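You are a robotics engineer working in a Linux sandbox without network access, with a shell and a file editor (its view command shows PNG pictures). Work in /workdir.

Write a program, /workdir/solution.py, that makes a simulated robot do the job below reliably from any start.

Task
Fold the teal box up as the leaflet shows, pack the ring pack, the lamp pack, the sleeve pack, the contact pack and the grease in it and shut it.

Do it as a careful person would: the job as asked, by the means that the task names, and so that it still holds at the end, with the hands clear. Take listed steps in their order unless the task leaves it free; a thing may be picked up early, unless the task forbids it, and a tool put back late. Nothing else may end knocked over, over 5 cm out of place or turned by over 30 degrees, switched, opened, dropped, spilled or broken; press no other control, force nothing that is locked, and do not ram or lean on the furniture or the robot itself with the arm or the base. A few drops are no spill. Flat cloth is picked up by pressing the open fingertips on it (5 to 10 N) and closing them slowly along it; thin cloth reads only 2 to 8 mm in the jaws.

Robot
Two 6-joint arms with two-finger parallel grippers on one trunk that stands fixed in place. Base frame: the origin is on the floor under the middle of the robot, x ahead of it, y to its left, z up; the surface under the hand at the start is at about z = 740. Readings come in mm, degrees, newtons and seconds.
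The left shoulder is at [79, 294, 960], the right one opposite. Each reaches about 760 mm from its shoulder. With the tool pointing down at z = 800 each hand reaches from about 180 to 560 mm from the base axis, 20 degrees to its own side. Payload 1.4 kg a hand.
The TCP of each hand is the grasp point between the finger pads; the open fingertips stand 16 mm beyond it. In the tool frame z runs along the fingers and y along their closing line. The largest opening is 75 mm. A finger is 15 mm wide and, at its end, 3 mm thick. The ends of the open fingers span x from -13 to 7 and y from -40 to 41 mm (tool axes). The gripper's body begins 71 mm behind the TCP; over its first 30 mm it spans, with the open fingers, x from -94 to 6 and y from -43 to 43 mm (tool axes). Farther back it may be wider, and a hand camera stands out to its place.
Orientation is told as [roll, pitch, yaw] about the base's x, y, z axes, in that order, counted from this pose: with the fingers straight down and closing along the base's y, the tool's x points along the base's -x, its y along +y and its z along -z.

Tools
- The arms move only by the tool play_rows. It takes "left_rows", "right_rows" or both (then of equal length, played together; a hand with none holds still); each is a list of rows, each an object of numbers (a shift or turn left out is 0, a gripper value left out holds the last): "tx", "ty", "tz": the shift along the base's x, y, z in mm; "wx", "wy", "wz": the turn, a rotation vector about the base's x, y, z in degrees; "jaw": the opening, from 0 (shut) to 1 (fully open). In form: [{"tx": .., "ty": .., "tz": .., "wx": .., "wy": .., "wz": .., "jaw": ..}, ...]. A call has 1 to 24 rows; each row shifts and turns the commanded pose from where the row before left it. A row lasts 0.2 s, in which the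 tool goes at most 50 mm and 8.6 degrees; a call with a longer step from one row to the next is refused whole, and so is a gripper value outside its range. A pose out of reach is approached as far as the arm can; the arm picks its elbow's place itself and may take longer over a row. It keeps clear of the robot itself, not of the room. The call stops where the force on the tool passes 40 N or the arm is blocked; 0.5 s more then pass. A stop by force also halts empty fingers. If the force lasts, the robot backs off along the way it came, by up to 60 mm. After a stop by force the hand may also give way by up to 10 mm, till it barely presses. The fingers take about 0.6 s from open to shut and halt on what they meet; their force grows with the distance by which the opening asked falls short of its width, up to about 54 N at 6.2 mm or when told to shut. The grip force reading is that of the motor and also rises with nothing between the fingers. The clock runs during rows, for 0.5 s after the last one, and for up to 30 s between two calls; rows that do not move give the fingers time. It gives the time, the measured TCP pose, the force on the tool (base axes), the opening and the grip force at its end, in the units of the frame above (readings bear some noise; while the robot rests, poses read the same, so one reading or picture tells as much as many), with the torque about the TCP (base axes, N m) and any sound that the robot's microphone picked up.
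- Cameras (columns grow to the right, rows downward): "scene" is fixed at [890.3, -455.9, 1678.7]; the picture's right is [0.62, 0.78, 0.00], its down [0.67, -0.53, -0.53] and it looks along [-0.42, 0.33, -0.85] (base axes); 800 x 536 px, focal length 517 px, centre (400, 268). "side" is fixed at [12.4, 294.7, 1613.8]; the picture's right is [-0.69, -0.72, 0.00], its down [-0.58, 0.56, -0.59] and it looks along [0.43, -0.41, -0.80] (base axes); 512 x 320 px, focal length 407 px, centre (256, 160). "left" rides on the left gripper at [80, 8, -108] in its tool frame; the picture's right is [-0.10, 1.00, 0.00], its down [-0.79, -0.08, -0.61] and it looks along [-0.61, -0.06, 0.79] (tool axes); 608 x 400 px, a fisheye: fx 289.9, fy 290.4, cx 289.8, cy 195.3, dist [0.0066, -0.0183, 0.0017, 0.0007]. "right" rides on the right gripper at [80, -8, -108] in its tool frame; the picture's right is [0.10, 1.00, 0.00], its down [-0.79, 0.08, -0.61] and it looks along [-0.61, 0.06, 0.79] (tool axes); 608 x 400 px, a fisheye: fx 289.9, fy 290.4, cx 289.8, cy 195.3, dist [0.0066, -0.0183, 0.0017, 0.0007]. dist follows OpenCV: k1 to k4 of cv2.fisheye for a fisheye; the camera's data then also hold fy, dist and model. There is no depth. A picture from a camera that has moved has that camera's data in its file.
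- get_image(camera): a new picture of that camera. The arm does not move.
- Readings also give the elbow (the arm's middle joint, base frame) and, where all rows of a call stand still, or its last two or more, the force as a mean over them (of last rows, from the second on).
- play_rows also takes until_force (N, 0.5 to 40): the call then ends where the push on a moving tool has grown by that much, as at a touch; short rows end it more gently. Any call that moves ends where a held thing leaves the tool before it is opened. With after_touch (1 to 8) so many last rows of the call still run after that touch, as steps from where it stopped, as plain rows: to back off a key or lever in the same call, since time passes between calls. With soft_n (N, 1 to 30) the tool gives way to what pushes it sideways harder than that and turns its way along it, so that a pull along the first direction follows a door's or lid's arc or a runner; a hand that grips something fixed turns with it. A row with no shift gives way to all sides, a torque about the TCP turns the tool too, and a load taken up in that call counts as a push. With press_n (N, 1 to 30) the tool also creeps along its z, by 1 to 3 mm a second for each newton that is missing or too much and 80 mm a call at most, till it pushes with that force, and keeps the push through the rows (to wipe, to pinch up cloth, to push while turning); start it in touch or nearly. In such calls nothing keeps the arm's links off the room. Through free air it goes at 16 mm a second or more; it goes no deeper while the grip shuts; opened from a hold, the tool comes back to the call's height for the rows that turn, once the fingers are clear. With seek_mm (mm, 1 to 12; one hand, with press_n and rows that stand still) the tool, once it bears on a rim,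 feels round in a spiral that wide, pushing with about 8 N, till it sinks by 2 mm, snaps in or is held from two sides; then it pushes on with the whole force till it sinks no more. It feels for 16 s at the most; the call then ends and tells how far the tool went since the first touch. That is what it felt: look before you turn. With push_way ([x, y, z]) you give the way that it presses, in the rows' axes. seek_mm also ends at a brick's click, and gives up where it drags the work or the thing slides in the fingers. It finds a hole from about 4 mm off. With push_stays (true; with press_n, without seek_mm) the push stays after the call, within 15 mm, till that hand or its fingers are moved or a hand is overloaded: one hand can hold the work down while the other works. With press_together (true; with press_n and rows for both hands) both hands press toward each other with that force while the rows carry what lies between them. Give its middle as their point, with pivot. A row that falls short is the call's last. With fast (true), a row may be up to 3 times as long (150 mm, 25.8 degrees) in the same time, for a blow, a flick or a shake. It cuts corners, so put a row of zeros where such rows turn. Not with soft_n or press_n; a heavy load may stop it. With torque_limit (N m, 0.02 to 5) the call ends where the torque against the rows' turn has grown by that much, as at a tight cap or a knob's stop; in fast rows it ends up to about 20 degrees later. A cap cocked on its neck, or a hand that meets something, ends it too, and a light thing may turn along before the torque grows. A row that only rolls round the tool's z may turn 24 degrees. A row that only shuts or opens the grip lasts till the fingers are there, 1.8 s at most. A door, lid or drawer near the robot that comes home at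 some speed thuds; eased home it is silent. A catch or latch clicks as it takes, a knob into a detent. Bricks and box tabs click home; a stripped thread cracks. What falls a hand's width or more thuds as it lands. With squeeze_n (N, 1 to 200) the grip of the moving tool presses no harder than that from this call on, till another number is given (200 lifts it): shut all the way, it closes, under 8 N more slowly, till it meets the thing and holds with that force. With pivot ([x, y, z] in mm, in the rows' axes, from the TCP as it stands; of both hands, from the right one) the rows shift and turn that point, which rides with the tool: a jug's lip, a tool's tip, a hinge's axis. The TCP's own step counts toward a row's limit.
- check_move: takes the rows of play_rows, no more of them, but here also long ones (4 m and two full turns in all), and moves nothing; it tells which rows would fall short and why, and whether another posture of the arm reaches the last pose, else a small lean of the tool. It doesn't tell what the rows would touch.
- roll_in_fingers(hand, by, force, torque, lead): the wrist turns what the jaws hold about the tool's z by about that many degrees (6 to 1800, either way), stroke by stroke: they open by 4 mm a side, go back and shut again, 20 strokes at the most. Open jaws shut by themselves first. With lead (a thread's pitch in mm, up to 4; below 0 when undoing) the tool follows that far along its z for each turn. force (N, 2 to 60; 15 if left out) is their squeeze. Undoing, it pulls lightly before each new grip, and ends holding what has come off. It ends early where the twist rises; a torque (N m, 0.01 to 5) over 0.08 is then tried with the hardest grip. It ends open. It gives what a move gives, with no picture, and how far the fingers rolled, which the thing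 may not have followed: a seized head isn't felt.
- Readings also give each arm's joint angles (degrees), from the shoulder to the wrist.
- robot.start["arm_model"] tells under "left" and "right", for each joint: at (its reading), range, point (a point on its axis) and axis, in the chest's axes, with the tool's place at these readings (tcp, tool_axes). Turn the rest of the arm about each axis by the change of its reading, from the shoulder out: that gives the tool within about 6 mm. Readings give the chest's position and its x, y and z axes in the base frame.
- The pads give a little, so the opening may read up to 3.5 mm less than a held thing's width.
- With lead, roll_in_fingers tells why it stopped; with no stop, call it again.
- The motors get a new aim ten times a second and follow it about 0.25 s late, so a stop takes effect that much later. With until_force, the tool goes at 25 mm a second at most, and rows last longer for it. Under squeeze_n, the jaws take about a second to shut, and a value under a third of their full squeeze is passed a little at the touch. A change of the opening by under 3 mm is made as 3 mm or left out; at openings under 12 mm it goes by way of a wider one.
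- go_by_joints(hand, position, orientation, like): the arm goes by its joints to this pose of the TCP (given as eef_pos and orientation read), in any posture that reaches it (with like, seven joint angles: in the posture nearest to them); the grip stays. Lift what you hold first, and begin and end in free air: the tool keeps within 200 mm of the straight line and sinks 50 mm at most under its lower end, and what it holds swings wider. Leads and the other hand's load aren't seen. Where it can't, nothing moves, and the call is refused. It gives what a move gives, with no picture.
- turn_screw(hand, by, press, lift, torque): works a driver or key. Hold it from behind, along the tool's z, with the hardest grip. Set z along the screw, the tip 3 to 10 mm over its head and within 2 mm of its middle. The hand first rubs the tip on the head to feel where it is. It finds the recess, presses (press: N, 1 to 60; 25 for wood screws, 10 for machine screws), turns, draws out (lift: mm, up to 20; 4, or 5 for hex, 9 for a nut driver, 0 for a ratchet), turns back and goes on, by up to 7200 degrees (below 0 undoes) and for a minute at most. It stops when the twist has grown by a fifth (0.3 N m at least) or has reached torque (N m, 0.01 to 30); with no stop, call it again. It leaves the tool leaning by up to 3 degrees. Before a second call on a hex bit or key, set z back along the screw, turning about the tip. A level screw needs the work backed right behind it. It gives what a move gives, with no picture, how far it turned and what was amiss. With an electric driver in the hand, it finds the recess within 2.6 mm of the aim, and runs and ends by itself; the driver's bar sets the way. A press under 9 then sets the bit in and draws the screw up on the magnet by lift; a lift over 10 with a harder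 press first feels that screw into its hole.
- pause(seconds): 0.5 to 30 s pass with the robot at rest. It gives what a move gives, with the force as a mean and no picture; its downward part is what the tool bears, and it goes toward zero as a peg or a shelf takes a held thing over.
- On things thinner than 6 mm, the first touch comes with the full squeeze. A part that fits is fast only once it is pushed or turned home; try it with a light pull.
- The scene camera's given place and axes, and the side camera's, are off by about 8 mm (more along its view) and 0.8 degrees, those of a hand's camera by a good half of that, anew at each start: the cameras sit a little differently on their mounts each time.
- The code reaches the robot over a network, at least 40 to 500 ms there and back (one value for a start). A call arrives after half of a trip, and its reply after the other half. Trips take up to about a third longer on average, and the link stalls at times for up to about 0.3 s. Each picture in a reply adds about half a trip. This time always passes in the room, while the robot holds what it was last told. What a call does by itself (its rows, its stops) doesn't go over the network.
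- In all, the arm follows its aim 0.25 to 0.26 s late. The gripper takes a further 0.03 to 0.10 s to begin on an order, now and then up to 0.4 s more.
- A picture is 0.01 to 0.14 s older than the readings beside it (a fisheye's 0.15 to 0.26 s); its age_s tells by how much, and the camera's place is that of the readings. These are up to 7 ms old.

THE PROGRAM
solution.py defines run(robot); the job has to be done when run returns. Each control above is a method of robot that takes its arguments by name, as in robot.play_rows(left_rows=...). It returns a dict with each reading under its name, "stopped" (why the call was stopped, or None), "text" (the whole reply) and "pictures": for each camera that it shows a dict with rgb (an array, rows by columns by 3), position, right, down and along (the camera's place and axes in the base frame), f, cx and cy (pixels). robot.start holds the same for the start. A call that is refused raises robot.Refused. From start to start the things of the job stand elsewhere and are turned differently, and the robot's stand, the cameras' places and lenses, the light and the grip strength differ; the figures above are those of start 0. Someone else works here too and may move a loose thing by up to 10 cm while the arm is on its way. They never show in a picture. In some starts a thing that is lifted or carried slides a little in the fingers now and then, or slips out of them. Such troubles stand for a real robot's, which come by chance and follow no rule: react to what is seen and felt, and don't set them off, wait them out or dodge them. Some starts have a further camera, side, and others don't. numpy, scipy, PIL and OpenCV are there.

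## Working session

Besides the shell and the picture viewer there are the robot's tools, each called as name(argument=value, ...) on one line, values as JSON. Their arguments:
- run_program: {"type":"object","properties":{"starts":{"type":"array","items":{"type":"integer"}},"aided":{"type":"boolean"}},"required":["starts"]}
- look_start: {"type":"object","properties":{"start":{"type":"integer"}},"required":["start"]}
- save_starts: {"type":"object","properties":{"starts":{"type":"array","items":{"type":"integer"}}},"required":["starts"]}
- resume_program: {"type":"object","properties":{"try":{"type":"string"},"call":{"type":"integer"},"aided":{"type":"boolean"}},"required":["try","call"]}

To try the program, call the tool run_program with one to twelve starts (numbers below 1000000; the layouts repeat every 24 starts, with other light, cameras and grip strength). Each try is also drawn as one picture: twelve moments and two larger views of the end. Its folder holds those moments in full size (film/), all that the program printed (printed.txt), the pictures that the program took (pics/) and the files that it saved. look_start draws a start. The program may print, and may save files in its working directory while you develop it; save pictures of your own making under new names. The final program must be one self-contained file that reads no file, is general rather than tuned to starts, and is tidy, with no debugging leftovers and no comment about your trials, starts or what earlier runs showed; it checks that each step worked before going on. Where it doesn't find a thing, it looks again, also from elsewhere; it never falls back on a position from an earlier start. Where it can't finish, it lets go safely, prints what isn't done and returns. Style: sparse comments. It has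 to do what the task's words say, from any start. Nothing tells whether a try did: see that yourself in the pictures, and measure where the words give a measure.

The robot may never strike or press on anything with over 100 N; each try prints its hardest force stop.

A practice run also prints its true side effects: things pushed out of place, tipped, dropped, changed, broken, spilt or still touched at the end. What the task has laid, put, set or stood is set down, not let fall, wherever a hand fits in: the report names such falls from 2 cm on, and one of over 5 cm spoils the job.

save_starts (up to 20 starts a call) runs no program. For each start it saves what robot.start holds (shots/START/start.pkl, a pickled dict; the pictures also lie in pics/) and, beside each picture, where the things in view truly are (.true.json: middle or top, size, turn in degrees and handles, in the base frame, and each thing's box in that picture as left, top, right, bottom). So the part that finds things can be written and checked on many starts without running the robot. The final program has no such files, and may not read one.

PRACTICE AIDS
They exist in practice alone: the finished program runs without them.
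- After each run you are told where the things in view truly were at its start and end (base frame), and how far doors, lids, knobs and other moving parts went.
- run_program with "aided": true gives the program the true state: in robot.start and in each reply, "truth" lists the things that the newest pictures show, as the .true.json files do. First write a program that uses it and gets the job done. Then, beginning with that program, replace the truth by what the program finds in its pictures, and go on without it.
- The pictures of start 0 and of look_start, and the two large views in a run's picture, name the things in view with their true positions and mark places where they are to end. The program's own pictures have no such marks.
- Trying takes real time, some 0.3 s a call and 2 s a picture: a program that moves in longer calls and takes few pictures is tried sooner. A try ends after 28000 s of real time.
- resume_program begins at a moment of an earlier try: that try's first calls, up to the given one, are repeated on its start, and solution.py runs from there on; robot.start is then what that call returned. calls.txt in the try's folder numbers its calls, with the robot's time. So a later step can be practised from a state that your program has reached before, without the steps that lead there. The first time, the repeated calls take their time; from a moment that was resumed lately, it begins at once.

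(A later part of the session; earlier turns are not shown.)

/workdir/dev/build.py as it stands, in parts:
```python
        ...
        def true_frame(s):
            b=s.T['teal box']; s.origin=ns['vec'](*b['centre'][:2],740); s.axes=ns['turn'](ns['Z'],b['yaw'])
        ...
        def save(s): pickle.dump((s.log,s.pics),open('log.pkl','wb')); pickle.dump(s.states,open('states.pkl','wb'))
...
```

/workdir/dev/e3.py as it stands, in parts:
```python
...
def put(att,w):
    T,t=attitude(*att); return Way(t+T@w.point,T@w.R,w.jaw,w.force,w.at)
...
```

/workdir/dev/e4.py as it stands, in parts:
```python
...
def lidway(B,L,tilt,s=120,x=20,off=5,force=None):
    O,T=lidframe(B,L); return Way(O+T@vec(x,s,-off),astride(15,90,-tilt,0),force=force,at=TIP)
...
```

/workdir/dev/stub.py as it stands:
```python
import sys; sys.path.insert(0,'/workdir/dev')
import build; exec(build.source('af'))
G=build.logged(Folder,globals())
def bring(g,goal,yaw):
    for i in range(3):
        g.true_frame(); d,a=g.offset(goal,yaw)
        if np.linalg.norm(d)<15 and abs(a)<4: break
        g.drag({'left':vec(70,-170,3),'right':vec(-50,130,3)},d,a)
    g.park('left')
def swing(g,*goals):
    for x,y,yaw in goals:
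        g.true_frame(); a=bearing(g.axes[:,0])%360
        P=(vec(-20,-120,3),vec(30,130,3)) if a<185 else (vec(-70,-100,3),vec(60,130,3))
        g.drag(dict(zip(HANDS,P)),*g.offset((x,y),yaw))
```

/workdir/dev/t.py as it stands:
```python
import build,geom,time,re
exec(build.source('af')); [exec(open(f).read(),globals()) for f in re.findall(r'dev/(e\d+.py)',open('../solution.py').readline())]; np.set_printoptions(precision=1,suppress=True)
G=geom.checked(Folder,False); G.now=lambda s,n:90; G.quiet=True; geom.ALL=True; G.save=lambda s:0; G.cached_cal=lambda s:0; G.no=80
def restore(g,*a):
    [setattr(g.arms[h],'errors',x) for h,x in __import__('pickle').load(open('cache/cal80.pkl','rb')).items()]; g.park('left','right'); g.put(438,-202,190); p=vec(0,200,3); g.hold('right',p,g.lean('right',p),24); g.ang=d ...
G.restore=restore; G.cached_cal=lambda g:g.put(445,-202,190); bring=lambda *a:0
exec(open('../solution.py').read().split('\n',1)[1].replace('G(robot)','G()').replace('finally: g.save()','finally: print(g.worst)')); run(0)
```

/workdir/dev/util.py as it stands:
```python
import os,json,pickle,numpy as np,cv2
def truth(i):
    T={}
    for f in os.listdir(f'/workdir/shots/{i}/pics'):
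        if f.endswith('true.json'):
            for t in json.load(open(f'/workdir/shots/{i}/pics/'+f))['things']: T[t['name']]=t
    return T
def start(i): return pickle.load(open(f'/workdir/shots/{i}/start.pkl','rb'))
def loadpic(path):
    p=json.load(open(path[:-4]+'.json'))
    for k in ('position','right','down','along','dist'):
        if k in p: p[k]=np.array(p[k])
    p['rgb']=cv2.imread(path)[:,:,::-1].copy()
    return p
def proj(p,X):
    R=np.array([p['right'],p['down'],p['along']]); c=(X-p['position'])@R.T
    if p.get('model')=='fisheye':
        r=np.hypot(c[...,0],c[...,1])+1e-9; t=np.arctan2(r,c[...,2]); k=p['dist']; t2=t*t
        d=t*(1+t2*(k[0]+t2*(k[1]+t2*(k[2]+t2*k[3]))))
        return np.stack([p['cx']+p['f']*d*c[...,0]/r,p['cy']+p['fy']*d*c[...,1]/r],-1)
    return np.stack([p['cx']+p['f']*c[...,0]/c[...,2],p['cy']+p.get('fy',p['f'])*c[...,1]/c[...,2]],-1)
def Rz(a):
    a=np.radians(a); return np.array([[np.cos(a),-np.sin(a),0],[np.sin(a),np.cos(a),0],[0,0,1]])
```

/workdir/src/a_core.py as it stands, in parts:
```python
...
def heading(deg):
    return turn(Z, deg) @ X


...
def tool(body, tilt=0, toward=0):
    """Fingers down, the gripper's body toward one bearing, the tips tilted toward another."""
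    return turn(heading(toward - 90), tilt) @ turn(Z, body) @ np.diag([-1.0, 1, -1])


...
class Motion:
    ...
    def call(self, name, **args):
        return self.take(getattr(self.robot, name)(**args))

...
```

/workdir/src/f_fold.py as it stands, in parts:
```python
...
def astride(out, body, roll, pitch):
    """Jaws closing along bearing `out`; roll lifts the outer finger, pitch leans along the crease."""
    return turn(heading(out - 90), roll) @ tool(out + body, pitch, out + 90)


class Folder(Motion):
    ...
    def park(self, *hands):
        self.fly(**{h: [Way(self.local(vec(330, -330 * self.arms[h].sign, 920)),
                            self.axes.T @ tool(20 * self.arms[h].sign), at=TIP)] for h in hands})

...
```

View /workdir/runs/057_start80/film.png

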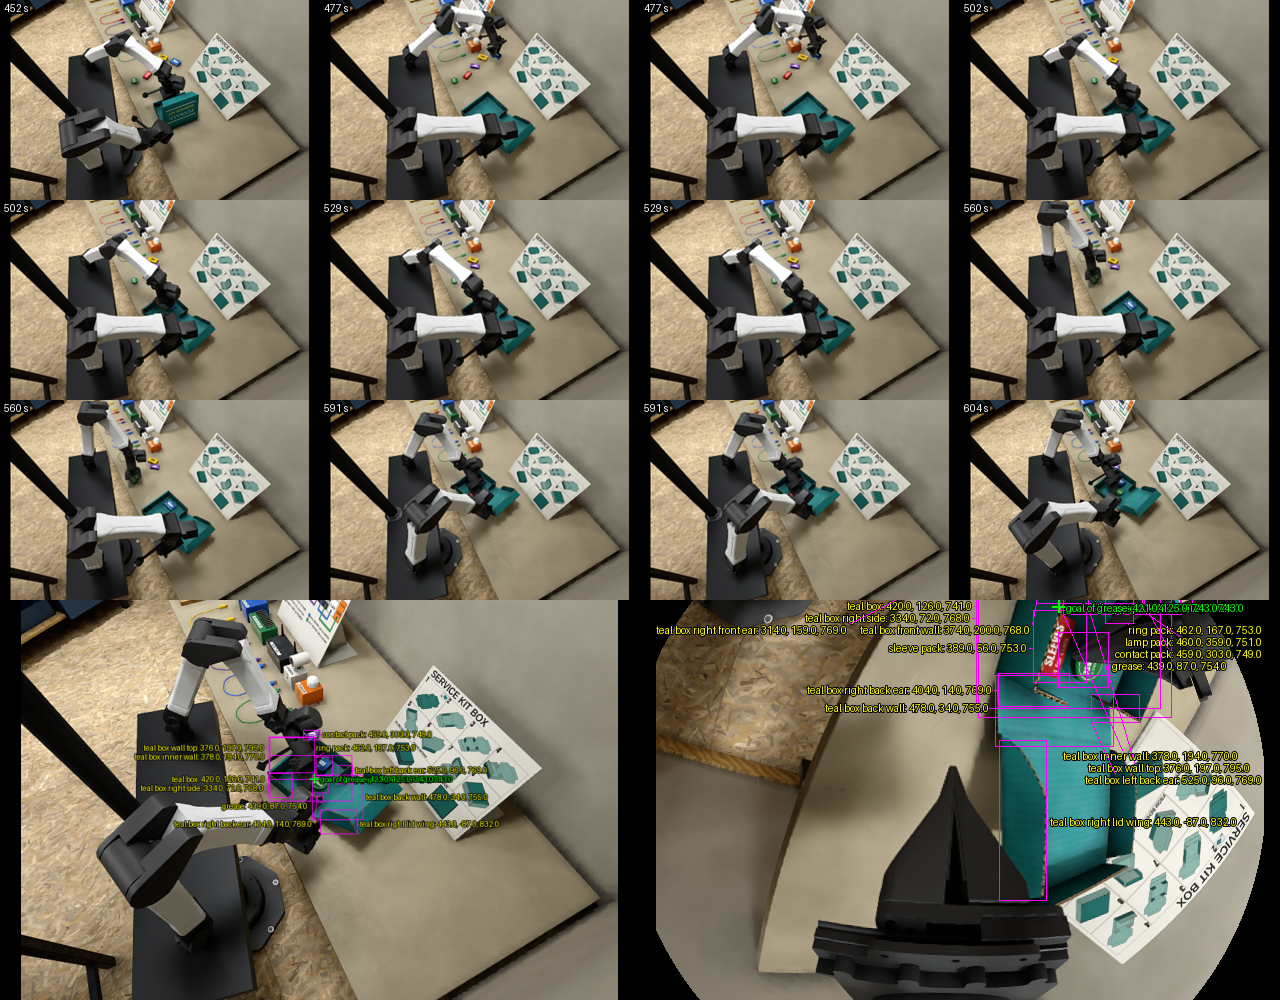

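```bash
cd /workdir; ls start0 start0/pics; cat dev/geom.py; cat dev/flat.py dev/calib.py
```

```text
start0:
pics

start0/pics:
000_left.json
000_left.png
000_right.json
000_right.png
000_scene.json
000_scene.png
000_side.json
000_side.png
"""offline clearance check: fake robot + point models"""
import numpy as np, build
from scipy.spatial import cKDTree
ns={}; exec(build.source('a'),ns); Arm=ns['Arm']; turn=ns['turn']; X,Y,Z=np.eye(3); from flat import OUT
from scipy.spatial.transform import Rotation as Rot
def boxpts(lo,hi,d=10):
    g=np.stack(np.meshgrid(*[np.linspace(a,b,max(2,int((b-a)/d)+2)) for a,b in zip(lo,hi)]),-1).reshape(-1,3)
    return g[((g==lo)|(g==hi)).any(1)]
def cyl(a,b,r,d=12):
    u=(b-a)/np.linalg.norm(b-a); v=np.cross(u,[.3,.5,.81]); v/=np.linalg.norm(v); w=np.cross(u,v); t=np.linspace(0,2*np.pi,int(6.3*r/d)+3)
    ring=np.outer(np.cos(t),v)+np.outer(np.sin(t),w)
    return np.concatenate([c+ring*r for c in np.linspace(a,b,int(np.linalg.norm(b-a)/d)+2)]+[c+ring*r/2 for c in (a,b)])
FIN=np.array([(x,0,z) for z in np.linspace(16,-71,16) for x in np.linspace(-6-(16-z)*.6,6,int(3+(16-z)/10))])
BODY=np.concatenate([boxpts((-94,-43,-101),(6,43,-71)),cyl(np.array([-44,0,-101.]),np.array([-44,0,-200.]),31),boxpts((60,-26,-130),(102,26,-90)),cyl(np.array([-15,0,-140.]),np.array([80,0,-112.]),8)])
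def hand(arm,q,jaw,fingers=True,body=True):
    p,R,P,A=arm.chain(q); o=[]
    if fingers: o+=[(FIN+Y*s*(jaw/2+2))@R.T+p for s in(1,-1)]
    if body:
        w=A[4]*-arm.sign; o+=[BODY@R.T+p,cyl(P[4],P[4]+w*95,31),cyl(P[3]-A[3]*35,P[3]+A[3]*35,32),cyl(P[3],P[4]+w*60,25),cyl(P[3],P[2],28,20)]
    return np.concatenate(o)
PAN={ # parent, hinge point, outward, polygon
'base':(None,None,None,[(-100,-85),(100,-85),(100,85),(-100,85)]),
'F':('base',(0,-86.8),(0,-1),[(-102,-87),(102,-87),(102,-139),(-102,-139)]),'T':('F',(0,-139.7),(0,-1),[(-98,-140),(98,-140),(98,-146),(-98,-146)]),
'I':('T',(0,-146.5),(0,-1),[(-98,-147),(98,-147),(96,-199),(-96,-199)]),'B':('base',(0,86.4),(0,1),[(-102,87),(102,87),(102,139),(-102,139)]),
'Lid':('B',(0,139.2),(0,1),[(-97,140),(97,140),(97,303),(-97,303)]),'Flap':('Lid',(0,303),(0,1),[(-92,303),(92,303),(81,350),(-81,350)])}
for n,s in(('R',1),('L',-1)):
    PAN[n]=('base',(101.5*s,0),(s,0),[(101.5*s,-84),(155*s,-84),(155*s,84),(101.5*s,84)])
    PAN[n+'w']=('Lid',(97.1*s,0),(s,0),[(97*s,146),(122*s,162),(143*s,198),(143*s,281),(97*s,297)])
    for e,t in(('Fe',-1),('Be',1)): PAN[n+e]=(n,(0,83*t),(0,t),[(105*s,83*t),(105*s,143.5*t),(143*s,143.5*t),(153.5*s,123*t),(153.5*s,83*t)])
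def fill(poly):
    import cv2; P=np.array(poly,np.float32); g=np.stack(np.meshgrid(np.arange(P[:,0].min(),P[:,0].max(),6),np.arange(P[:,1].min(),P[:,1].max(),6)),-1).reshape(-1,2)
    g=[p for p in g if cv2.pointPolygonTest(P,tuple(map(float,p)),False)>0]+[p for a,b in zip(P,np.roll(P,1,0)) for p in np.linspace(a,b,int(np.linalg.norm(a-b)/4)+2)]
    return np.c_[np.array(g),np.full(len(g),1.5)]
PTS={n:fill(v[3]) for n,v in PAN.items()}
def panels(ang):
    out={}
    for n in PAN:
        P=PTS[n]; m=n
        while PAN[m][0]:
            par,h,u,_=PAN[m]; h=np.array([*h,1.5]); P=(P-h)@turn(np.cross([*u,0],Z),ang.get(m,0)).T+h; m=par
        out[n]=P
    return out
class Fake:
    def __init__(s):
        s.arms={h:Arm(h) for h in('left','right')}; s.pose={'left':(np.array([330,200,980.]),ns['tool'](0)),'right':(np.array([320,-200,970.]),ns['tool'](0))}; s.jaw={h:75 for h in s.arms}; s.t=0; s.start=s.reply(); s.trace=[]
    def reply(s):
        r=dict(stopped=None,text='',time=s.t)
        for h,(p,R) in s.pose.items(): r.update({h+'_eef_pos':p,h+'_orientation':Rot.from_matrix(R@ns['tool'](0).T).as_euler('xyz',degrees=True),h+'_opening':s.jaw[h],h+'_finger_force':0,h+'_ft_force':np.zeros(3)})
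        return r
    def pause(s,seconds): s.t+=seconds; s.trace=[]; return s.reply()
    def play_rows(s,**k):
        s.trace=[]; n=len(k.get('left_rows') or k.get('right_rows')); s.t+=n*.2+.9
        for i in range(n):
            for h in s.arms:
                if h+'_rows' in k:
                    r=k[h+'_rows'][i]; v=np.array([r.get(a,0) for a in('tx','ty','tz','wx','wy','wz')],float); p,R=s.pose[h]
                    assert np.linalg.norm(v[:3])<=50 and np.linalg.norm(v[3:])<=8.6,v
                    s.pose[h]=p+v[:3],ns['rotvec'](v[3:])@R; s.jaw[h]=r.get('jaw',s.jaw[h]/75)*75
            s.trace.append((dict(s.pose),dict(s.jaw)))
        return s.reply()
def checked(Base,noff=False):
    """prints per call: ik room, hand-hand gap, gap of hand bodies / fingers to the raised panels"""
    class G(Base):
        ang={}; tag=''; quiet=False
        def __init__(s): super().__init__(Fake()); s.ang={}; s.worst=[999]*3
        def resolve(s,h,w):
            if noff: w=type(w)(w.point,w.R,w.jaw,None,w.at)
            return super().resolve(h,w)
        def call(s,name,**a):
            if name=='get_image': return {}
            r=super().call(name,**a); tr=s.robot.trace; hs=[h for h in s.arms if h+'_rows' in a]
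            if not tr: return r
            room=gap=bb=999; who=''; P=panels(s.ang); names=[n for n in P if P[n][:,2].max()>8]
            for pose,jaw in tr[::-2]:
                ik={h:s.arms[h].ik(*pose[h]) for h in s.arms}; room=min([room]+[ik[h][1] for h in hs])
                C={h:hand(s.arms[h],ik[h][0],jaw[h]) for h in ik}; gap=min(gap,cKDTree(C['left']).query(C['right'],distance_upper_bound=150)[0].min())
                for h in hs:
                    B=s.local(hand(s.arms[h],ik[h][0],jaw[h],False)); t=cKDTree(B)
                    for n,d in [('table',B[:,2].min())]+[(n,t.query(P[n])[0].min()) for n in names]:
                        if d<bb: bb,who=d,h[0]+n
            s.worst=[min(a,b) for a,b in zip(s.worst,(room,gap,bb))]
            fn=[f.function for f in __import__('inspect').stack()[1:6] if f.function not in('play','move','fly','call')][:1]
            if not s.quiet or room<8 or gap<25 or bb<15: print(f"{fn[0]} {s.tag} t={s.robot.t:.0f} room {room:.0f} gap {gap:.0f} body {bb:.0f} {who}")
            s.tag=''; return r
        def true_frame(s): pass
        def put(s,x,y,yaw): s.origin=np.array([x,y,740.]); s.axes=turn(Z,yaw)
    return G
from util import *; from kin import *
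from scipy.optimize import least_squares
from scipy import ndimage as ni
half=[(0,-198.5),(39,-198.5),(41,-201.5),(72,-201.5),(74,-198.5),(96,-198.5),(98.5,-146.5),(98.5,-140),(102,-140),(102,-84),(105,-84),(105,-143.5),(143,-143.5),(153.5,-123),(153.5,-84),(155,-84),(155,84),(153.5,84),(153.5,123),(143,143.5),(105,143.5),(105,84),(102,84),(102,140),(98,140),(98,146),(110,151),(122,162),(133,178),(143,198),(143,281),(98,297),(98,304),(92,304),(81,350),(0,350)]
OUT=np.array(half[1:-1]+[(-x,y) for x,y in half[-2:0:-1]],float)
def sdf(poly=OUT):
    S=4; m=np.zeros((900*S,700*S),np.uint8); cv2.fillPoly(m,[np.round((poly+[350,370])*S*16).astype(np.int32)],1,shift=4)
    d=(cv2.distanceTransform(1-m,cv2.DIST_L2,0)-cv2.distanceTransform(m,cv2.DIST_L2,0)).astype(float)/S; d=cv2.GaussianBlur(d,(0,0),1.5)
    return lambda P: ni.map_coordinates(d,[(P[:,1]+370)*S,(P[:,0]+350)*S],order=1,mode='nearest')
D=sdf()
def rays(p,uv):
    x=(uv[:,0]-p['cx'])/p['f']; y=(uv[:,1]-p['cy'])/p.get('fy',p['f'])
    if p.get('model')=='fisheye':
        d=np.hypot(x,y)+1e-9; t=d.copy(); k=p['dist']
        for _ in range(6): t2=t*t; t=d/(1+t2*(k[0]+t2*(k[1]+t2*(k[2]+t2*k[3]))))
        return np.stack([np.sin(t)*x/d,np.sin(t)*y/d,np.cos(t)],1)
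    v=np.stack([x,y,np.ones_like(x)],1); return v/np.linalg.norm(v,axis=1)[:,None]
def edgepts(p):
    f=cv2.GaussianBlur(p['rgb'].astype(np.float32),(0,0),0.8); s=f.mean(-1)
    t=((f[...,1]+f[...,2])/2-f[...,0])/(s+12)
    hue=(f[...,1]-f[...,2])/(s+12)
    m=((t>0.25)&(np.abs(hue)<0.3)&(s>25)).astype(np.uint8)
    n,l,st,_=cv2.connectedComponentsWithStats(m); m=np.isin(l,[i for i in range(1,n) if st[i,4]>0.15*st[1:,4].max()]).astype(np.uint8)
    pts=np.concatenate([c[:,0] for c in cv2.findContours(m,cv2.RETR_LIST,cv2.CHAIN_APPROX_NONE)[0]]).astype(float)
    g=cv2.GaussianBlur(m.astype(np.float32),(0,0),1.5); gy,gx=np.gradient(g)
    S=lambda a,P: ni.map_coordinates(a,[P[...,1],P[...,0]],order=1,mode='nearest')
    nrm=-np.stack([S(gx,pts),S(gy,pts)],1); nrm/=np.linalg.norm(nrm,axis=1)[:,None]+1e-9
    ks=np.arange(-4,4.1,0.5); prof=S(f[...,0],pts[:,None]+nrm[:,None]*ks[:,None])
    ok=(prof[:,-1]>prof[:,0]+25)&(prof[:,-1]>75)&(S(t,pts+4*nrm)<0.1)
    w=np.clip((prof-prof[:,:1])/(prof[:,-1:]-prof[:,:1]+1e-6),0,1); off=4-np.trapezoid(w,ks,axis=1)
    return (pts+nrm*off[:,None])[ok]
def fit(p,c,B,z=741.5):
    uv=edgepts(p); v=rays(p,uv)@np.array([p['right'],p['down'],p['along']])
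    def res(x,sc=1):
        d=v@rv(x[3:]).T; o=p['position']+x[:3]; k=(z-o[2])/d[:,2]; P=(o+d*k[:,None]-c)@B
        return np.r_[D(P)/np.abs(k)*p['f'],x[:3]/15,x[3:]/4]
    x=np.zeros(6)
    for fs in (10,3,1): x=least_squares(res,x,loss='cauchy',f_scale=fs).x
    q=dict(p); q['position']=p['position']+x[:3]
    for k in('right','down','along'): q[k]=rv(x[3:])@p[k]
    return q,x,np.median(np.abs(res(x))),len(uv)
def rect(p,c,B,S=2,z=742):
    GX,GY=np.meshgrid(np.arange(-180,180,1/S),np.arange(-220,370,1/S))
    X=np.stack([GX,GY,np.zeros_like(GX)],-1)@B.T+[c[0],c[1],z]; uv=proj(p,X).astype(np.float32)
    im=cv2.remap(p['rgb'],uv[...,0],uv[...,1],cv2.INTER_CUBIC)
    for a,b in zip(OUT,np.roll(OUT,1,0)):
        for t in np.arange(0,1,4/np.linalg.norm(a-b)): cv2.circle(im,tuple(np.round((a+(b-a)*t+[180,220])*S).astype(int)),0,(255,0,0),-1)
    return im
if __name__=='__main__':
    np.set_printoptions(precision=1,suppress=True,linewidth=200)
    ims=[]
    for st in (8,7):
        b=truth(st)['teal box']; c=np.array(b['centre'],float); B=Rz(b['yaw'])
        for n in ('000','002','005'):
            p=loadpic(f'/workdir/runs/004_start{st}/pics/{n}_right.png'); q,x,e,N=fit(p,c,B)
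            tip=np.array([80,8,-124.])
            print(st,n,x,round(e,2),N,'tip err',x[:3]+(rv(x[3:])-np.eye(3))@tip)
            if n in('002','005') and st==7 or (st==8 and n=='005'): ims.append(rect(q,c,B))
    cv2.imwrite('/workdir/view/a.png',np.hstack(ims)[:,:,::-1])
    for st in range(24):
        b=truth(st)['teal box']; c=np.array(b['centre'],float); B=Rz(b['yaw']); s=start(st)
        p=s['pictures']['right']; q,x,e,N=fit(p,c,B); q2,x2,e2,N2=fit(s['pictures']['scene'],c,B)
        print(st,x,round(e,2),N,'tip err',x[:3]+(rv(x[3:])-np.eye(3))@tip,'| scene',x2,round(e2,2),N2)
from flat import *
CR=lambda p: np.array([p['right'],p['down'],p['along']]).T
SOFT=np.array([0,.07,.08,.4,.45,0])
SG=np.array([.4,.7,.7,3.5,1.2,2.5, 3,3,3, 4,3,4,.35,.35,.35])
def sag(k,q):
    p,R,P,A=k.fk(q,True); com=[(P[1]+P[2])/2,(P[2]+P[3])/2,P[4],p+R@[-44,0,-110]]; m=[1.2,1.0,.5,1.0]; first=[1,2,3,5]
    return SOFT*np.array([sum(A[j]@np.cross(cm-P[j],[0,0,-9.81e-3*mm]) for cm,mm,f in zip(com,m,first) if f>=j) for j in range(6)])
class Cal:
    def __init__(s,k,q0): s.k=k; s.q0=np.array([0,20,90,70,90,0.]); s.x=np.zeros(15); s.views=[]
    def shift(s,x): return x[6:9]+s.k.fk(s.q0)[0]-s.k.fk(s.q0+np.r_[0,0,0,x[3:6]])[0]
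    def true(s,q,x=None,g=None,sh=None):
        x=s.x if x is None else x
        p,R=s.k.fk(q+x[:6]+(sag(s.k,q) if g is None else g)); return p+(s.shift(x) if sh is None else sh),R
    def joints(s,p,R,q):
        qq,e=s.k.ik(p-s.shift(s.x),R,q+s.x[:6]); qq=qq-s.x[:6]; return qq-sag(s.k,qq),e
    def add(s,pic,pose,q,c,B):
        q,_=s.k.ik(*pose,q)
        s.views.append(dict(q=q,g=sag(s.k,q),pm=pose[1].T@(pic['position']-pose[0]),Rm=pose[1].T@CR(pic),v=rays(pic,edgepts(pic)[::3]),c=c,B=B))
    def cam(s,d,x,sh=None):
        p,R=s.true(d['q'],x,d['g'],sh); return p+R@(d['pm']+x[9:12]),R@rv(x[12:])@d['Rm']
    def solve(s):
        def res(x,fs):
            r=[]; sh=s.shift(x)
            for d in s.views:
                o,R=s.cam(d,x,sh); u=d['v']@R.T; k=(741.5-o[2])/np.minimum(u[:,2],-0.05); r.append(D((o+u*k[:,None]-d['c'])@d['B'])/np.abs(k)*290)
            r=np.concatenate(r); s.err=np.median(np.abs(r))
            return np.r_[.25*np.sign(r)*fs*np.sqrt(np.log1p((r/fs)**2)),x/SG]
        for fs in (12,3,1): s.x=least_squares(res,s.x,args=(fs,),x_scale=SG,max_nfev=12).x
if __name__=='__main__':
    np.set_printoptions(precision=1,suppress=True,linewidth=200)
    K={h:Kin(m) for h,m in start(0)['arm_model'].items()}
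    for (st,h),Ds in pickle.load(open('cal.pkl','rb')).items():
        log,pics=pickle.load(open(f'/workdir/runs/005_start{st}/log.pkl','rb')); pics=[p for p in pics if p['cam']==h]
        C=Cal(K[h],np.array(log[0][h+'_joint angles'])[IDX])
        for p,d in zip(pics,Ds): C.add(p,p['pose'][h],p['q'][h],d['c'],d['B'])
        V=C.views
        for n in (3,14):
            C.views=V[:n]; C.solve(); E=[]
            for v,d in zip(V,Ds):
                o,R=C.cam(v,C.x); E.append(o+R@[0,-17,147]-d['true']['position']-CR(d['true'])@[0,-17,147])
            print(st,h,n,C.x,round(C.err,2),np.sqrt(np.mean(np.square(E),0)))
```

```bash
cd /workdir; cat >> dev/e4.py <<'E'
def shut(g):
    R=tool(90,44,90); p=vec(10,-95,24)
    g.fly(left=[Way(p+vec(0,-35,70),R,75,at=TIP)]); g.go(left=[Way(p-Y*20),Way(p+Y*3)],step=15)
    R=astride(15,90,-52,0); p=vec(62,230,25); u=heading(195)
    g.fly(right=[Way(p-u*65+Z*120,R,0,at=TIP)])
    g.go(right=[Way(p-u*65+Z*5),Way(p)],step=20)
    g.go(right=[lidway(B,B/7,52,100,55) for B in (28,42,56,70)],step=20)
    g.go(right=[lidway(82,12,52,100,50),lidway(88,24,46,110,40)],left=[Way(force=Y*1.5)],step=20); g.true_frame()
    g.go(right=[lidway(*a,off=3) for a in ((88,42,38),(88,54,34),(88,66,30))],step=15); g.true_frame()
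    g.go(right=[lidway(88,78,28,off=3)],step=10)
    g.go(right=[lidway(90,86,26,off=2)],step=10)
    g.go(right=[lidway(90,90,26,off=1.5,force=-Z*4)],step=10)
    g.go(right=[lidway(90,90,26,off=1.5,force=-Z*9-Y*3)],left=[Way(force=Y*3)],step=10)
    g.go(right=[Way(force=-Z*16-Y*3)]*4,step=10)
    g.go(right=[Way(),Way(g.tip('right')+Z*10)],left=[Way()],step=15)
    g.go(right=[Way(g.tip('right')+Z*40)],step=15)
    g.go(right=[Way(g.tip('right')+Z*60)],step=15)
    g.call('pause',seconds=3)
E
cat > solution.py <<'E'
exec(open('/workdir/dev/stub.py').read()); exec(open('/workdir/dev/e1.py').read()); exec(open('/workdir/dev/e2.py').read()); exec(open('/workdir/dev/e3.py').read()); exec(open('/workdir/dev/e4.py').read())
def run(robot):
    g=G(robot); g.restore('057_start80',213); g.ang=dict(R=90,L=90,RBe=80,LBe=80,RFe=90,LFe=90,F=90,T=90,I=90)
    try:
        if g.quiet: g.put(432,-61,206); g.park('right')
        g.true_frame(); g.go(left=[Way(vec(40,0,130))],squeeze_n=200); shut(g)
    except Trouble as e: print(e)
    finally: g.save()
E
cd dev; python3 t.py
```

```text
go  t=12 room -6 gap 135 body 157 lT
shut  t=14 room 1 gap 999 body 96 ltable
go  t=33 room 33 gap 21 body 74 rR
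go  t=35 room 33 gap 24 body 52 rR
[np.float64(-5.779998614833502), np.float64(20.873155310318847), np.float64(26.612150290085538)]
```

resume_program(try="057_start80", call=213, aided=true)

```text
start 80: the program ran to its end; ended at 566 s after 17 calls; force stops 0; side effects: kitbox lid is still touched; picture: runs/058_start80/film.png
truly, at the start (base frame, mm): teal box middle [505.0, 21.0, 741.0], turned 161.0 degrees; ring pack middle [612.0, 309.0, 750.0], turned -54.0 degrees; teal box inside top [505.0, 19.0, 743.0], turned 161.0 degrees; lamp pack middle [536.0, 373.0, 751.0], turned -38.0 degrees; sleeve pack middle [393.0, 244.0, 750.0], turned -137.0 degrees; contact pack middle [462.0, 310.0, 749.0], turned 155.0 degrees; grease middle [301.0, 219.0, 750.0], turned -89.0 degrees; teal box right back ear middle [347.0, -43.0, 741.0], turned to 0.0 degrees (shut 90.0, open 0.0); teal box right side middle [384.0, 63.0, 741.0], turned to 0.0 degrees (shut 90.0, open 0.0); teal box right lid wing middle [320.0, -152.0, 741.0], turned to 0.0 degrees (shut 90.0, open 0.0); teal box back wall middle [468.0, -86.0, 741.0], turned to -0.0 degrees (shut 90.0, open 0.0); teal box right front ear middle [422.0, 169.0, 741.0], turned to -0.0 degrees (shut 90.0, open 0.0); teal box lid middle [432.0, -188.0, 741.0], turned to 0.0 degrees (shut 90.0, open 0.0); green patch lead middle [287.0, 473.0, 743.0]; green patch plug middle [405.0, 439.0, 745.0], turned -78.0 degrees; teal box front wall middle [543.0, 128.0, 741.0], turned to -0.0 degrees (shut 90.0, open 0.0)
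truly, at the end (base frame, mm): teal box middle [448.0, -57.0, 741.0], turned -155.0 degrees; ring pack middle [492.0, -14.0, 753.0], turned -64.0 degrees; teal box inside top [449.0, -58.0, 743.0], turned -155.0 degrees; lamp pack middle [461.0, 366.0, 751.0], turned -41.0 degrees; sleeve pack middle [409.0, -119.0, 753.0], turned 115.0 degrees; contact pack middle [462.0, 310.0, 749.0], turned 155.0 degrees; grease middle [301.0, 219.0, 750.0], turned -89.0 degrees; teal box front wall middle [412.0, 22.0, 768.0], turned to 89.6 degrees (shut 90.0, open 0.0); teal box wall top middle [413.0, 19.0, 795.0], turned to 79.6 degrees (shut 90.0, open 0.0); teal box inner wall middle [415.0, 15.0, 770.0], turned to 99.5 degrees (shut 90.0, open 0.0); teal box lid flap middle [430.0, -17.0, 876.0], turned to 100.0 degrees (shut 90.0, open 0.0); teal box right front ear middle [348.0, -12.0, 768.0], turned to 89.6 degrees (shut 90.0, open 0.0); teal box lid middle [461.0, -84.0, 845.0], turned to 59.4 degrees (shut 90.0, open 0.0); teal box right lid wing middle [370.0, -109.0, 831.0], turned to 100.1 degrees (shut 90.0, open 0.0); teal box right side middle [356.0, -100.0, 768.0], turned to 89.6 degrees (shut 90.0, open 0.0); teal box left lid wing middle [539.0, -31.0, 831.0], turned to 100.4 degrees (shut 90.0, open 0.0)
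truly, parts that move: teal box right back ear turns from 90 (shut) to 0 (open) degrees: 0 at the start, 0 to 92.2 on the way, 92.1 at the end; teal box right side turns from 90 (shut) to 0 (open) degrees: 0 at the start, 0 to 89.6 on the way, 89.6 at the end; teal box right lid wing turns from 90 (shut) to 0 (open) degrees: 0 at the start, 0 to 100.2 on the way, 100.1 at the end; teal box back wall turns from 90 (shut) to 0 (open) degrees: -0 at the start, -0 to 90.6 on the way, 89.8 at the end; teal box right front ear turns from 90 (shut) to 0 (open) degrees: -0 at the start, -0 to 89.7 on the way, 89.6 at the end; teal box lid turns from 90 (shut) to 0 (open) degrees: 0 at the start, 0 to 92.1 on the way, 59.4 at the end; teal box front wall turns from 90 (shut) to 0 (open) degrees: -0 at the start, -0 to 89.7 on the way, 89.6 at the end; teal box wall top turns from 90 (shut) to 0 (open) degrees: 80 at the start, 79.6 to 80 on the way, 79.6 at the end
```

```bash
cd /workdir; cut -c1-260 runs/058_start80/out.txt; ls runs/058_start80/film
```

```text
#214 go t=530 l[39 3 123] e[-1 3 -7] F[-4 12 0] o45/0 | 432,-61,206 B=32 F=90 I=100 LBe=94 RBe=92 RFe=90 Rw=100 R=89 T=80
#215 shut t=532 l[7 -130 91] e[-3 0 -3] F[-2 4 -2] o75/0 | 432,-61,206 L=89 Lid=1 Flap=100
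#216 go t=534 l[8 -91 26] e[-2 1 2] F[2 -3 1] o75/0 | 432,-61,205 
#217 shut t=537 r[123 248 147] e[-2 1 2] F[-2 4 -1] o0/42 | 432,-61,205 
#218 go t=540 r[61 231 30] e[-1 1 5] F[-1 3 -1] o0/42 | 433,-61,206 
#219 go t=543 r[55 130 148] e[0 4 -1] F[-1 4 -4] o0/42 | 442,-60,210 t2 z744 Lid=6
#220 go t=545 l[8 -88 28] e[-2 4 4] F[1 -1 0] o75/0 r[35 61 159] e[-5 10 1] F[4 -2 -2] o0/43 | 450,-56,205 Lid=18
#221 go t=548 r[14 -14 117] e[-6 5 8] F[1 1 2] o0/43 | 450,-55,205 Lw=100 Lid=61
#222 go t=549 r[15 -24 94] e[-5 4 8] F[3 2 -1] o0/42 | 450,-55,205 Lid=73
#223 go t=550 r[15 -29 73] e[-5 4 9] F[-3 1 0] o0/42 | 450,-56,205 Lid=83
#224 go t=552 r[20 -30 56] e[0 4 1] F[-1 1 2] o0/42 | 450,-56,205 B=90 Lid=91
#225 go t=554 l[28 -88 28] e[-2 5 4] F[0 -4 0] o75/0 r[24 -32 53] e[4 2 -3] F[-2 2 6] o0/42 | 449,-57,205 B=91 Lid=92 R=90
#226 go t=556 r[27 -32 50] e[7 2 -6] F[-1 3 12] o0/42 | 449,-57,205 
#227 go t=559 l[28 -92 26] e[-2 2 2] F[1 0 0] o75/0 r[23 -31 63] e[-4 1 3] F[-4 1 -1] o0/42 | 449,-57,205 B=90 Lid=89
#228 go t=560 r[24 -29 103] e[1 1 -1] F[1 0 -2] o0/42 | 448,-57,205 Lid=76
#229 go t=562 r[24 -29 161] e[0 0 -1] F[-1 1 -3] o0/42 | 448,-57,205 Lid=60
#230 shut t=566 | 448,-57,205 Lid=59
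00_452s.png
01_452s.png
02_477s.png
03_477s.png
04_502s.png
05_502s.png
06_530s.png
07_530s.png
08_559s.png
09_559s.png
10_566s.png
11_566s.png
```

View /workdir/runs/058_start80/film.png

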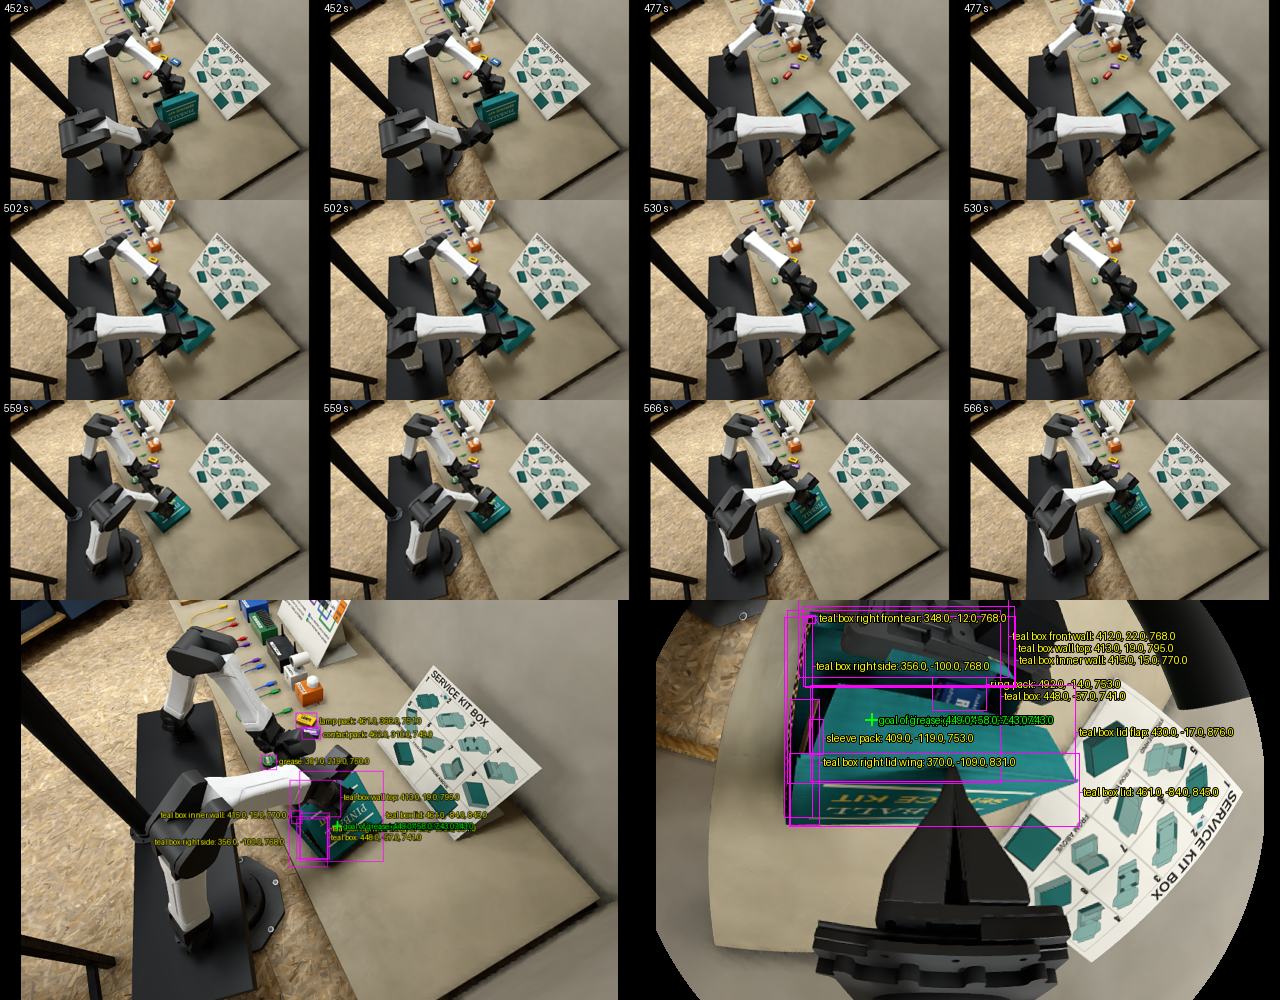

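```bash
cd /workdir; tail -n +2 runs/053_start80/solution.py; tail -n +2 runs/055_start80/solution.py;  tail -n +2 runs/052_start80/solution.py; tail -n +2 runs/050_start80/solution.py; cut -c1-200 runs/053_start80/out.txt; cut -c1-200 runs/055_start80/out.txt
```

```text
def run(robot):
    g=G(robot); g.restore('052_start80',137); g.ang=dict(R=90,L=90,RBe=80,LBe=80,RFe=90,LFe=90,F=90,T=90,I=90)
    try:
        w=grip_front(25,-12)
        if g.quiet: g.put(465,-90,183); g.park('right'); take_front(g,w)
        g.go(left=[Way(jaw=40)]*3+[Way(w.point+Z*70)]); g.true_frame()
        p=vec(10,40,3); g.hold('left',p,g.lean('left',p),28)
        for n in ('far','flap','near'): lay(g,n)
    except Trouble as e: print(e)
    finally: g.save()
def run(robot):
    g=G(robot); g.restore('054_start80',167); g.ang=dict(R=90,L=90,RBe=80,LBe=80,RFe=90,LFe=90,F=90,T=90,I=90)
    try:
        w=grip_front(25,-12)
        if g.quiet: g.put(465,-90,183); g.park('right'); take_front(g,w)
        g.go(left=[Way(force=-Z*10)])
        back_ear(g,-1,45); back_ear(g,1,45); g.go(left=[Way()])
        raise_back(g,w); g.go(left=[Way(jaw=40)]*3+[Way(w.point+Z*70)]); g.true_frame(); shut(g)
    except Trouble as e: print(e)
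    finally: g.save()
def run(robot):
    g=G(robot); g.restore('050_start80',115); g.ang=dict(R=90,L=90,RBe=80,LBe=80,RFe=90,LFe=90,F=90,T=90,I=90)
    try:
        w=grip_front(25,-12)
        if g.quiet: g.put(421,-135,193); g.park('right'); take_front(g,w)
        carry(g,w,(437,-31),164); bend(g,w,'flap',(0,20),(0,2),3)
        carry(g,w,(460,-43),141); bend(g,w,'far',(45,0),(2,7),14,last=135)
        carry(g,w,(465,-90),183)
        for n in ('far','flap','near'): lay(g,n)
    except Trouble as e: print(e)
    finally: g.save()
def run(robot):
    g=G(robot); g.restore('049_start80',95); g.ang=dict(R=90,L=90,RBe=80,LBe=80,RFe=90,LFe=90,F=90,T=90,I=90)
    try:
        g.true_frame(); g.park('left')
        p=vec(30,-83,57); g.hold('right',p,tool(180,5,190),15)
        for f in (28,36): g.go(right=[Way(force=-Z*f)]*5,step=10)
        g.go(right=[Way(),Way(p+Z*60),Way(vec(0,150,150))])
        w=grip_front(45,-27); take_front(g,w); slide(g,w,(421,-135),193)
        w=grip_front(25,-12); g.go(left=[w]); g.go(left=[Way(jaw=0)]*5)
        bend(g,w,'near',(-19,12),(11,1),0,last=125)
        carry(g,w,(429,-135),177); bend(g,w,'flap',(2,8),(1,2),24)
        carry(g,w,(446,-50),146); bend(g,w,'far',(49,0),(1,7),13,last=135)
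    except Trouble as e: print(e)
    finally: g.save()
#138 go t=344 l[24 -83 91] e[-1 0 -5] F[1 -1 -2] o40/0 | 467,-90,182 F=90 I=100 L=89 RBe=77 RFe=90 Rw=62 R=89 T=80
#139 hold t=346 l[7 39 80] e[-3 -1 -3] F[-3 3 0] o0/42 | 467,-90,182 B=-1 LBe=78
#140 go t=350 l[10 34 0] e[0 -6 -3] F[0 -1 13] o0/42 | 465,-88,182 B=0
lay 9.0 [90, 20, 0]
#141 lay t=352 r[-142 235 88] e[0 0 1] F[10 0 -1] o0/42 | 465,-88,182 Lw=70
#142 go t=354 r[-118 234 32] e[-5 -1 0] F[-6 1 -2] o0/42 | 465,-88,182 Lw=78
#143 go t=356 r[-83 234 28] e[-1 -1 -3] F[-7 0 -1] o0/43 | 465,-88,182 Lw=120 Flap=65
#144 go t=358 r[-71 234 21] e[-2 -1 -1] F[-8 0 2] o0/42 | 465,-88,182 Lw=142
#145 go t=360 r[-65 235 8] e[3 0 0] F[0 0 5] o0/42 | 465,-88,182 Lw=170
#146 go t=365 r[-64 234 5] e[4 -1 -2] F[-1 1 8] o0/43 | 465,-88,182 Lw=172
#147 go t=367 r[-131 235 80] e[1 0 -7] F[0 0 -1] o0/42 | 465,-88,182 Lw=101
lay 10.736473243230686 [90, 0, 0]
#148 lay t=371 r[-1 347 90] e[-1 -1 3] F[8 -3 -1] o0/42 | 465,-88,182 
#149 go t=373 r[2 321 30] e[2 3 -2] F[1 2 0] o0/43 | 465,-88,182 Flap=70
#150 go t=374 r[1 288 30] e[1 0 -2] F[-2 4 0] o0/42 | 465,-88,182 Flap=116
#151 go t=376 r[2 276 19] e[2 1 -3] F[-2 4 1] o0/42 | 465,-88,182 Flap=144
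#152 go t=378 r[2 273 9] e[2 -1 1] F[-6 1 3] o0/42 | 465,-88,182 Flap=166
#153 go t=382 r[2 273 5] e[2 -1 -3] F[-2 0 7] o0/43 | 465,-88,182 Flap=172
#154 go t=385 r[2 337 83] e[2 -1 -3] F[0 1 -2] o0/42 | 465,-88,182 Flap=100
lay 12.0 [90, -10, 0]
#155 lay t=388 r[142 235 86] e[0 0 0] F[-4 1 0] o0/42 | 465,-88,182 
#156 go t=391 r[119 234 32] e[7 -1 0] F[4 0 2] o0/42 | 465,-88,182 Rw=65
#157 go t=392 r[89 233 30] e[7 -2 -1] F[3 0 2] o0/42 | 465,-88,182 Rw=111
#158 go t=394 r[85 233 29] e[11 -2 -3] F[10 -2 3] o0/42 | 465,-88,182 Rw=117
#159 go t=395 r[81 233 30] e[10 -2 -2] F[5 0 -1] o0/42 | 466,-87,182 I=99 Rw=118
#160 go t=396 r[69 233 20] e[11 -2 -2] F[7 0 4] o0/43 | 466,-86,183 Rw=145
#161 go t=398 r[65 235 9] e[2 0 2] F[0 0 6] o0/42 | 466,-86,183 Rw=167
#162 go t=403 r[66 235 6] e[2 0 -2] F[-1 0 7] o0/42 | 466,-86,183 Rw=172
#163 go t=406 r[134 233 86] e[2 -2 -1] F[1 0 -3] o0/42 | 466,-86,183 Rw=100
#168 go t=415 l[24 -82 28] e[-1 2 2] F[-5 4 10] o9/55 | 466,-86,182 F=90 I=101 L=89 Flap=100 RBe=77 Rw=100 R=89 T=80
slant (10.5, 260, 32)
#169 back_ear t=420 r[-96 131 95] e[-3 2 4] F[11 -1 -1] o0/43 | 466,-86,182 LBe=78 Lw=101
#170 go t=425 r[-92 48 24] e[1 2 8] F[7 2 2] o0/42 | 468,-85,183 LBe=172
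#171 go t=428 r[-27 48 94] e[0 -2 -2] F[0 1 -2] o0/42 | 468,-85,183 LBe=94
slant (12.0, 270, 32)
#172 back_ear t=429 r[93 127 92] e[-1 -2 1] F[-3 -1 0] o0/43 | 468,-85,183 
#173 go t=434 r[90 48 16] e[-3 3 0] F[-3 1 0] o0/43 | 465,-85,181 RBe=168
#174 go t=437 r[27 50 93] e[0 0 -3] F[0 0 -2] o0/43 | 465,-85,181 RBe=92
#175 go t=438 l[24 -83 30] e[-1 1 4] F[-1 1 0] o9/55 | 465,-85,181 
#176 go t=439 l[24 -88 30] e[-1 1 4] F[-2 2 3] o9/55 | 467,-82,182 t11 z758 B=-2
#177 raise_back t=444 r[117 252 134] e[-1 -1 0] F[-2 2 -1] o0/42 | 467,-82,182 t11 z758 
#178 go t=446 r[65 222 13] e[3 2 -1] F[4 2 1] o0/42 | 479,-74,186 t10 z757 B=-3
#179 go t=448 l[14 -82 30] e[-11 1 4] F[4 -5 0] o9/55 r[67 218 35] e[5 -2 -4] F[-1 1 -3] o0/42 | 483,-82,186 t1 z745 Lid=9
#180 go t=451 r[67 94 115] e[12 0 -14] F[-1 3 -2] o0/42 | 489,-75,188 t1 z744 B=78 I=100 Lid=10
#181 go t=452 r[72 62 115] e[17 -3 -12] F[5 3 2] o0/42 | 489,-75,188 t1 z744 B=91 Lid=15
#182 go t=456 r[89 268 149] e[-1 -2 -1] F[0 -1 -2] o0/42 | 481,-80,184 t1 z743 Lid=2
#183 go t=458 l[21 -86 90] e[-4 -3 -6] F[1 0 -1] o40/0 | 480,-80,184 Lid=1
#184 shut t=460 l[10 -125 75] e[0 0 -5] F[4 0 1] o0/42 | 480,-80,184 
#185 go t=462 l[10 -94 31] e[0 -1 1] F[3 -1 1] o0/42 | 480,-80,184 
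#186 shut t=463 r[119 272 148] e[-1 -2 0] F[-2 1 0] o0/42 | 480,-80,184 
#187 go t=468 r[19 17 153] e[-1 -1 3] F[4 2 -1] o0/43 | 494,-68,190 B=25 I=99
#188 go t=470 r[19 -17 114] e[-1 1 4] F[8 2 0] o0/42 | 494,-68,190 B=26
#189 go t=471 r[20 -28 90] e[0 0 3] F[7 3 0] o0/42 | 494,-68,190 
#190 go t=472 r[19 -33 67] e[-1 0 2] F[2 1 0] o0/42 | 494,-68,190 
#191 go t=474 r[42 -20 34] e[22 14 -21] F[0 1 1] o0/42 | 494,-68,190 
#192 go t=476 l[11 -79 38] e[1 14 8] F[0 0 1] o0/43 r[68 -22 17] e[48 11 -38] F[2 2 0] o0/43 | 494,-84,191 t2 z744 
#193 go t=478 r[84 -12 5] e[64 22 -51] F[0 0 3] o0/42 | 478,-89,193 
#194 go t=481 l[8 -117 34] e[-3 2 -4] F[-2 1 -1] o0/42 r[79 -13 105] e[-4 -1 0] F[-3 -1 -1] o0/43 | 478,-89,193 
#195 shut t=485 | 478,-89,193 
```

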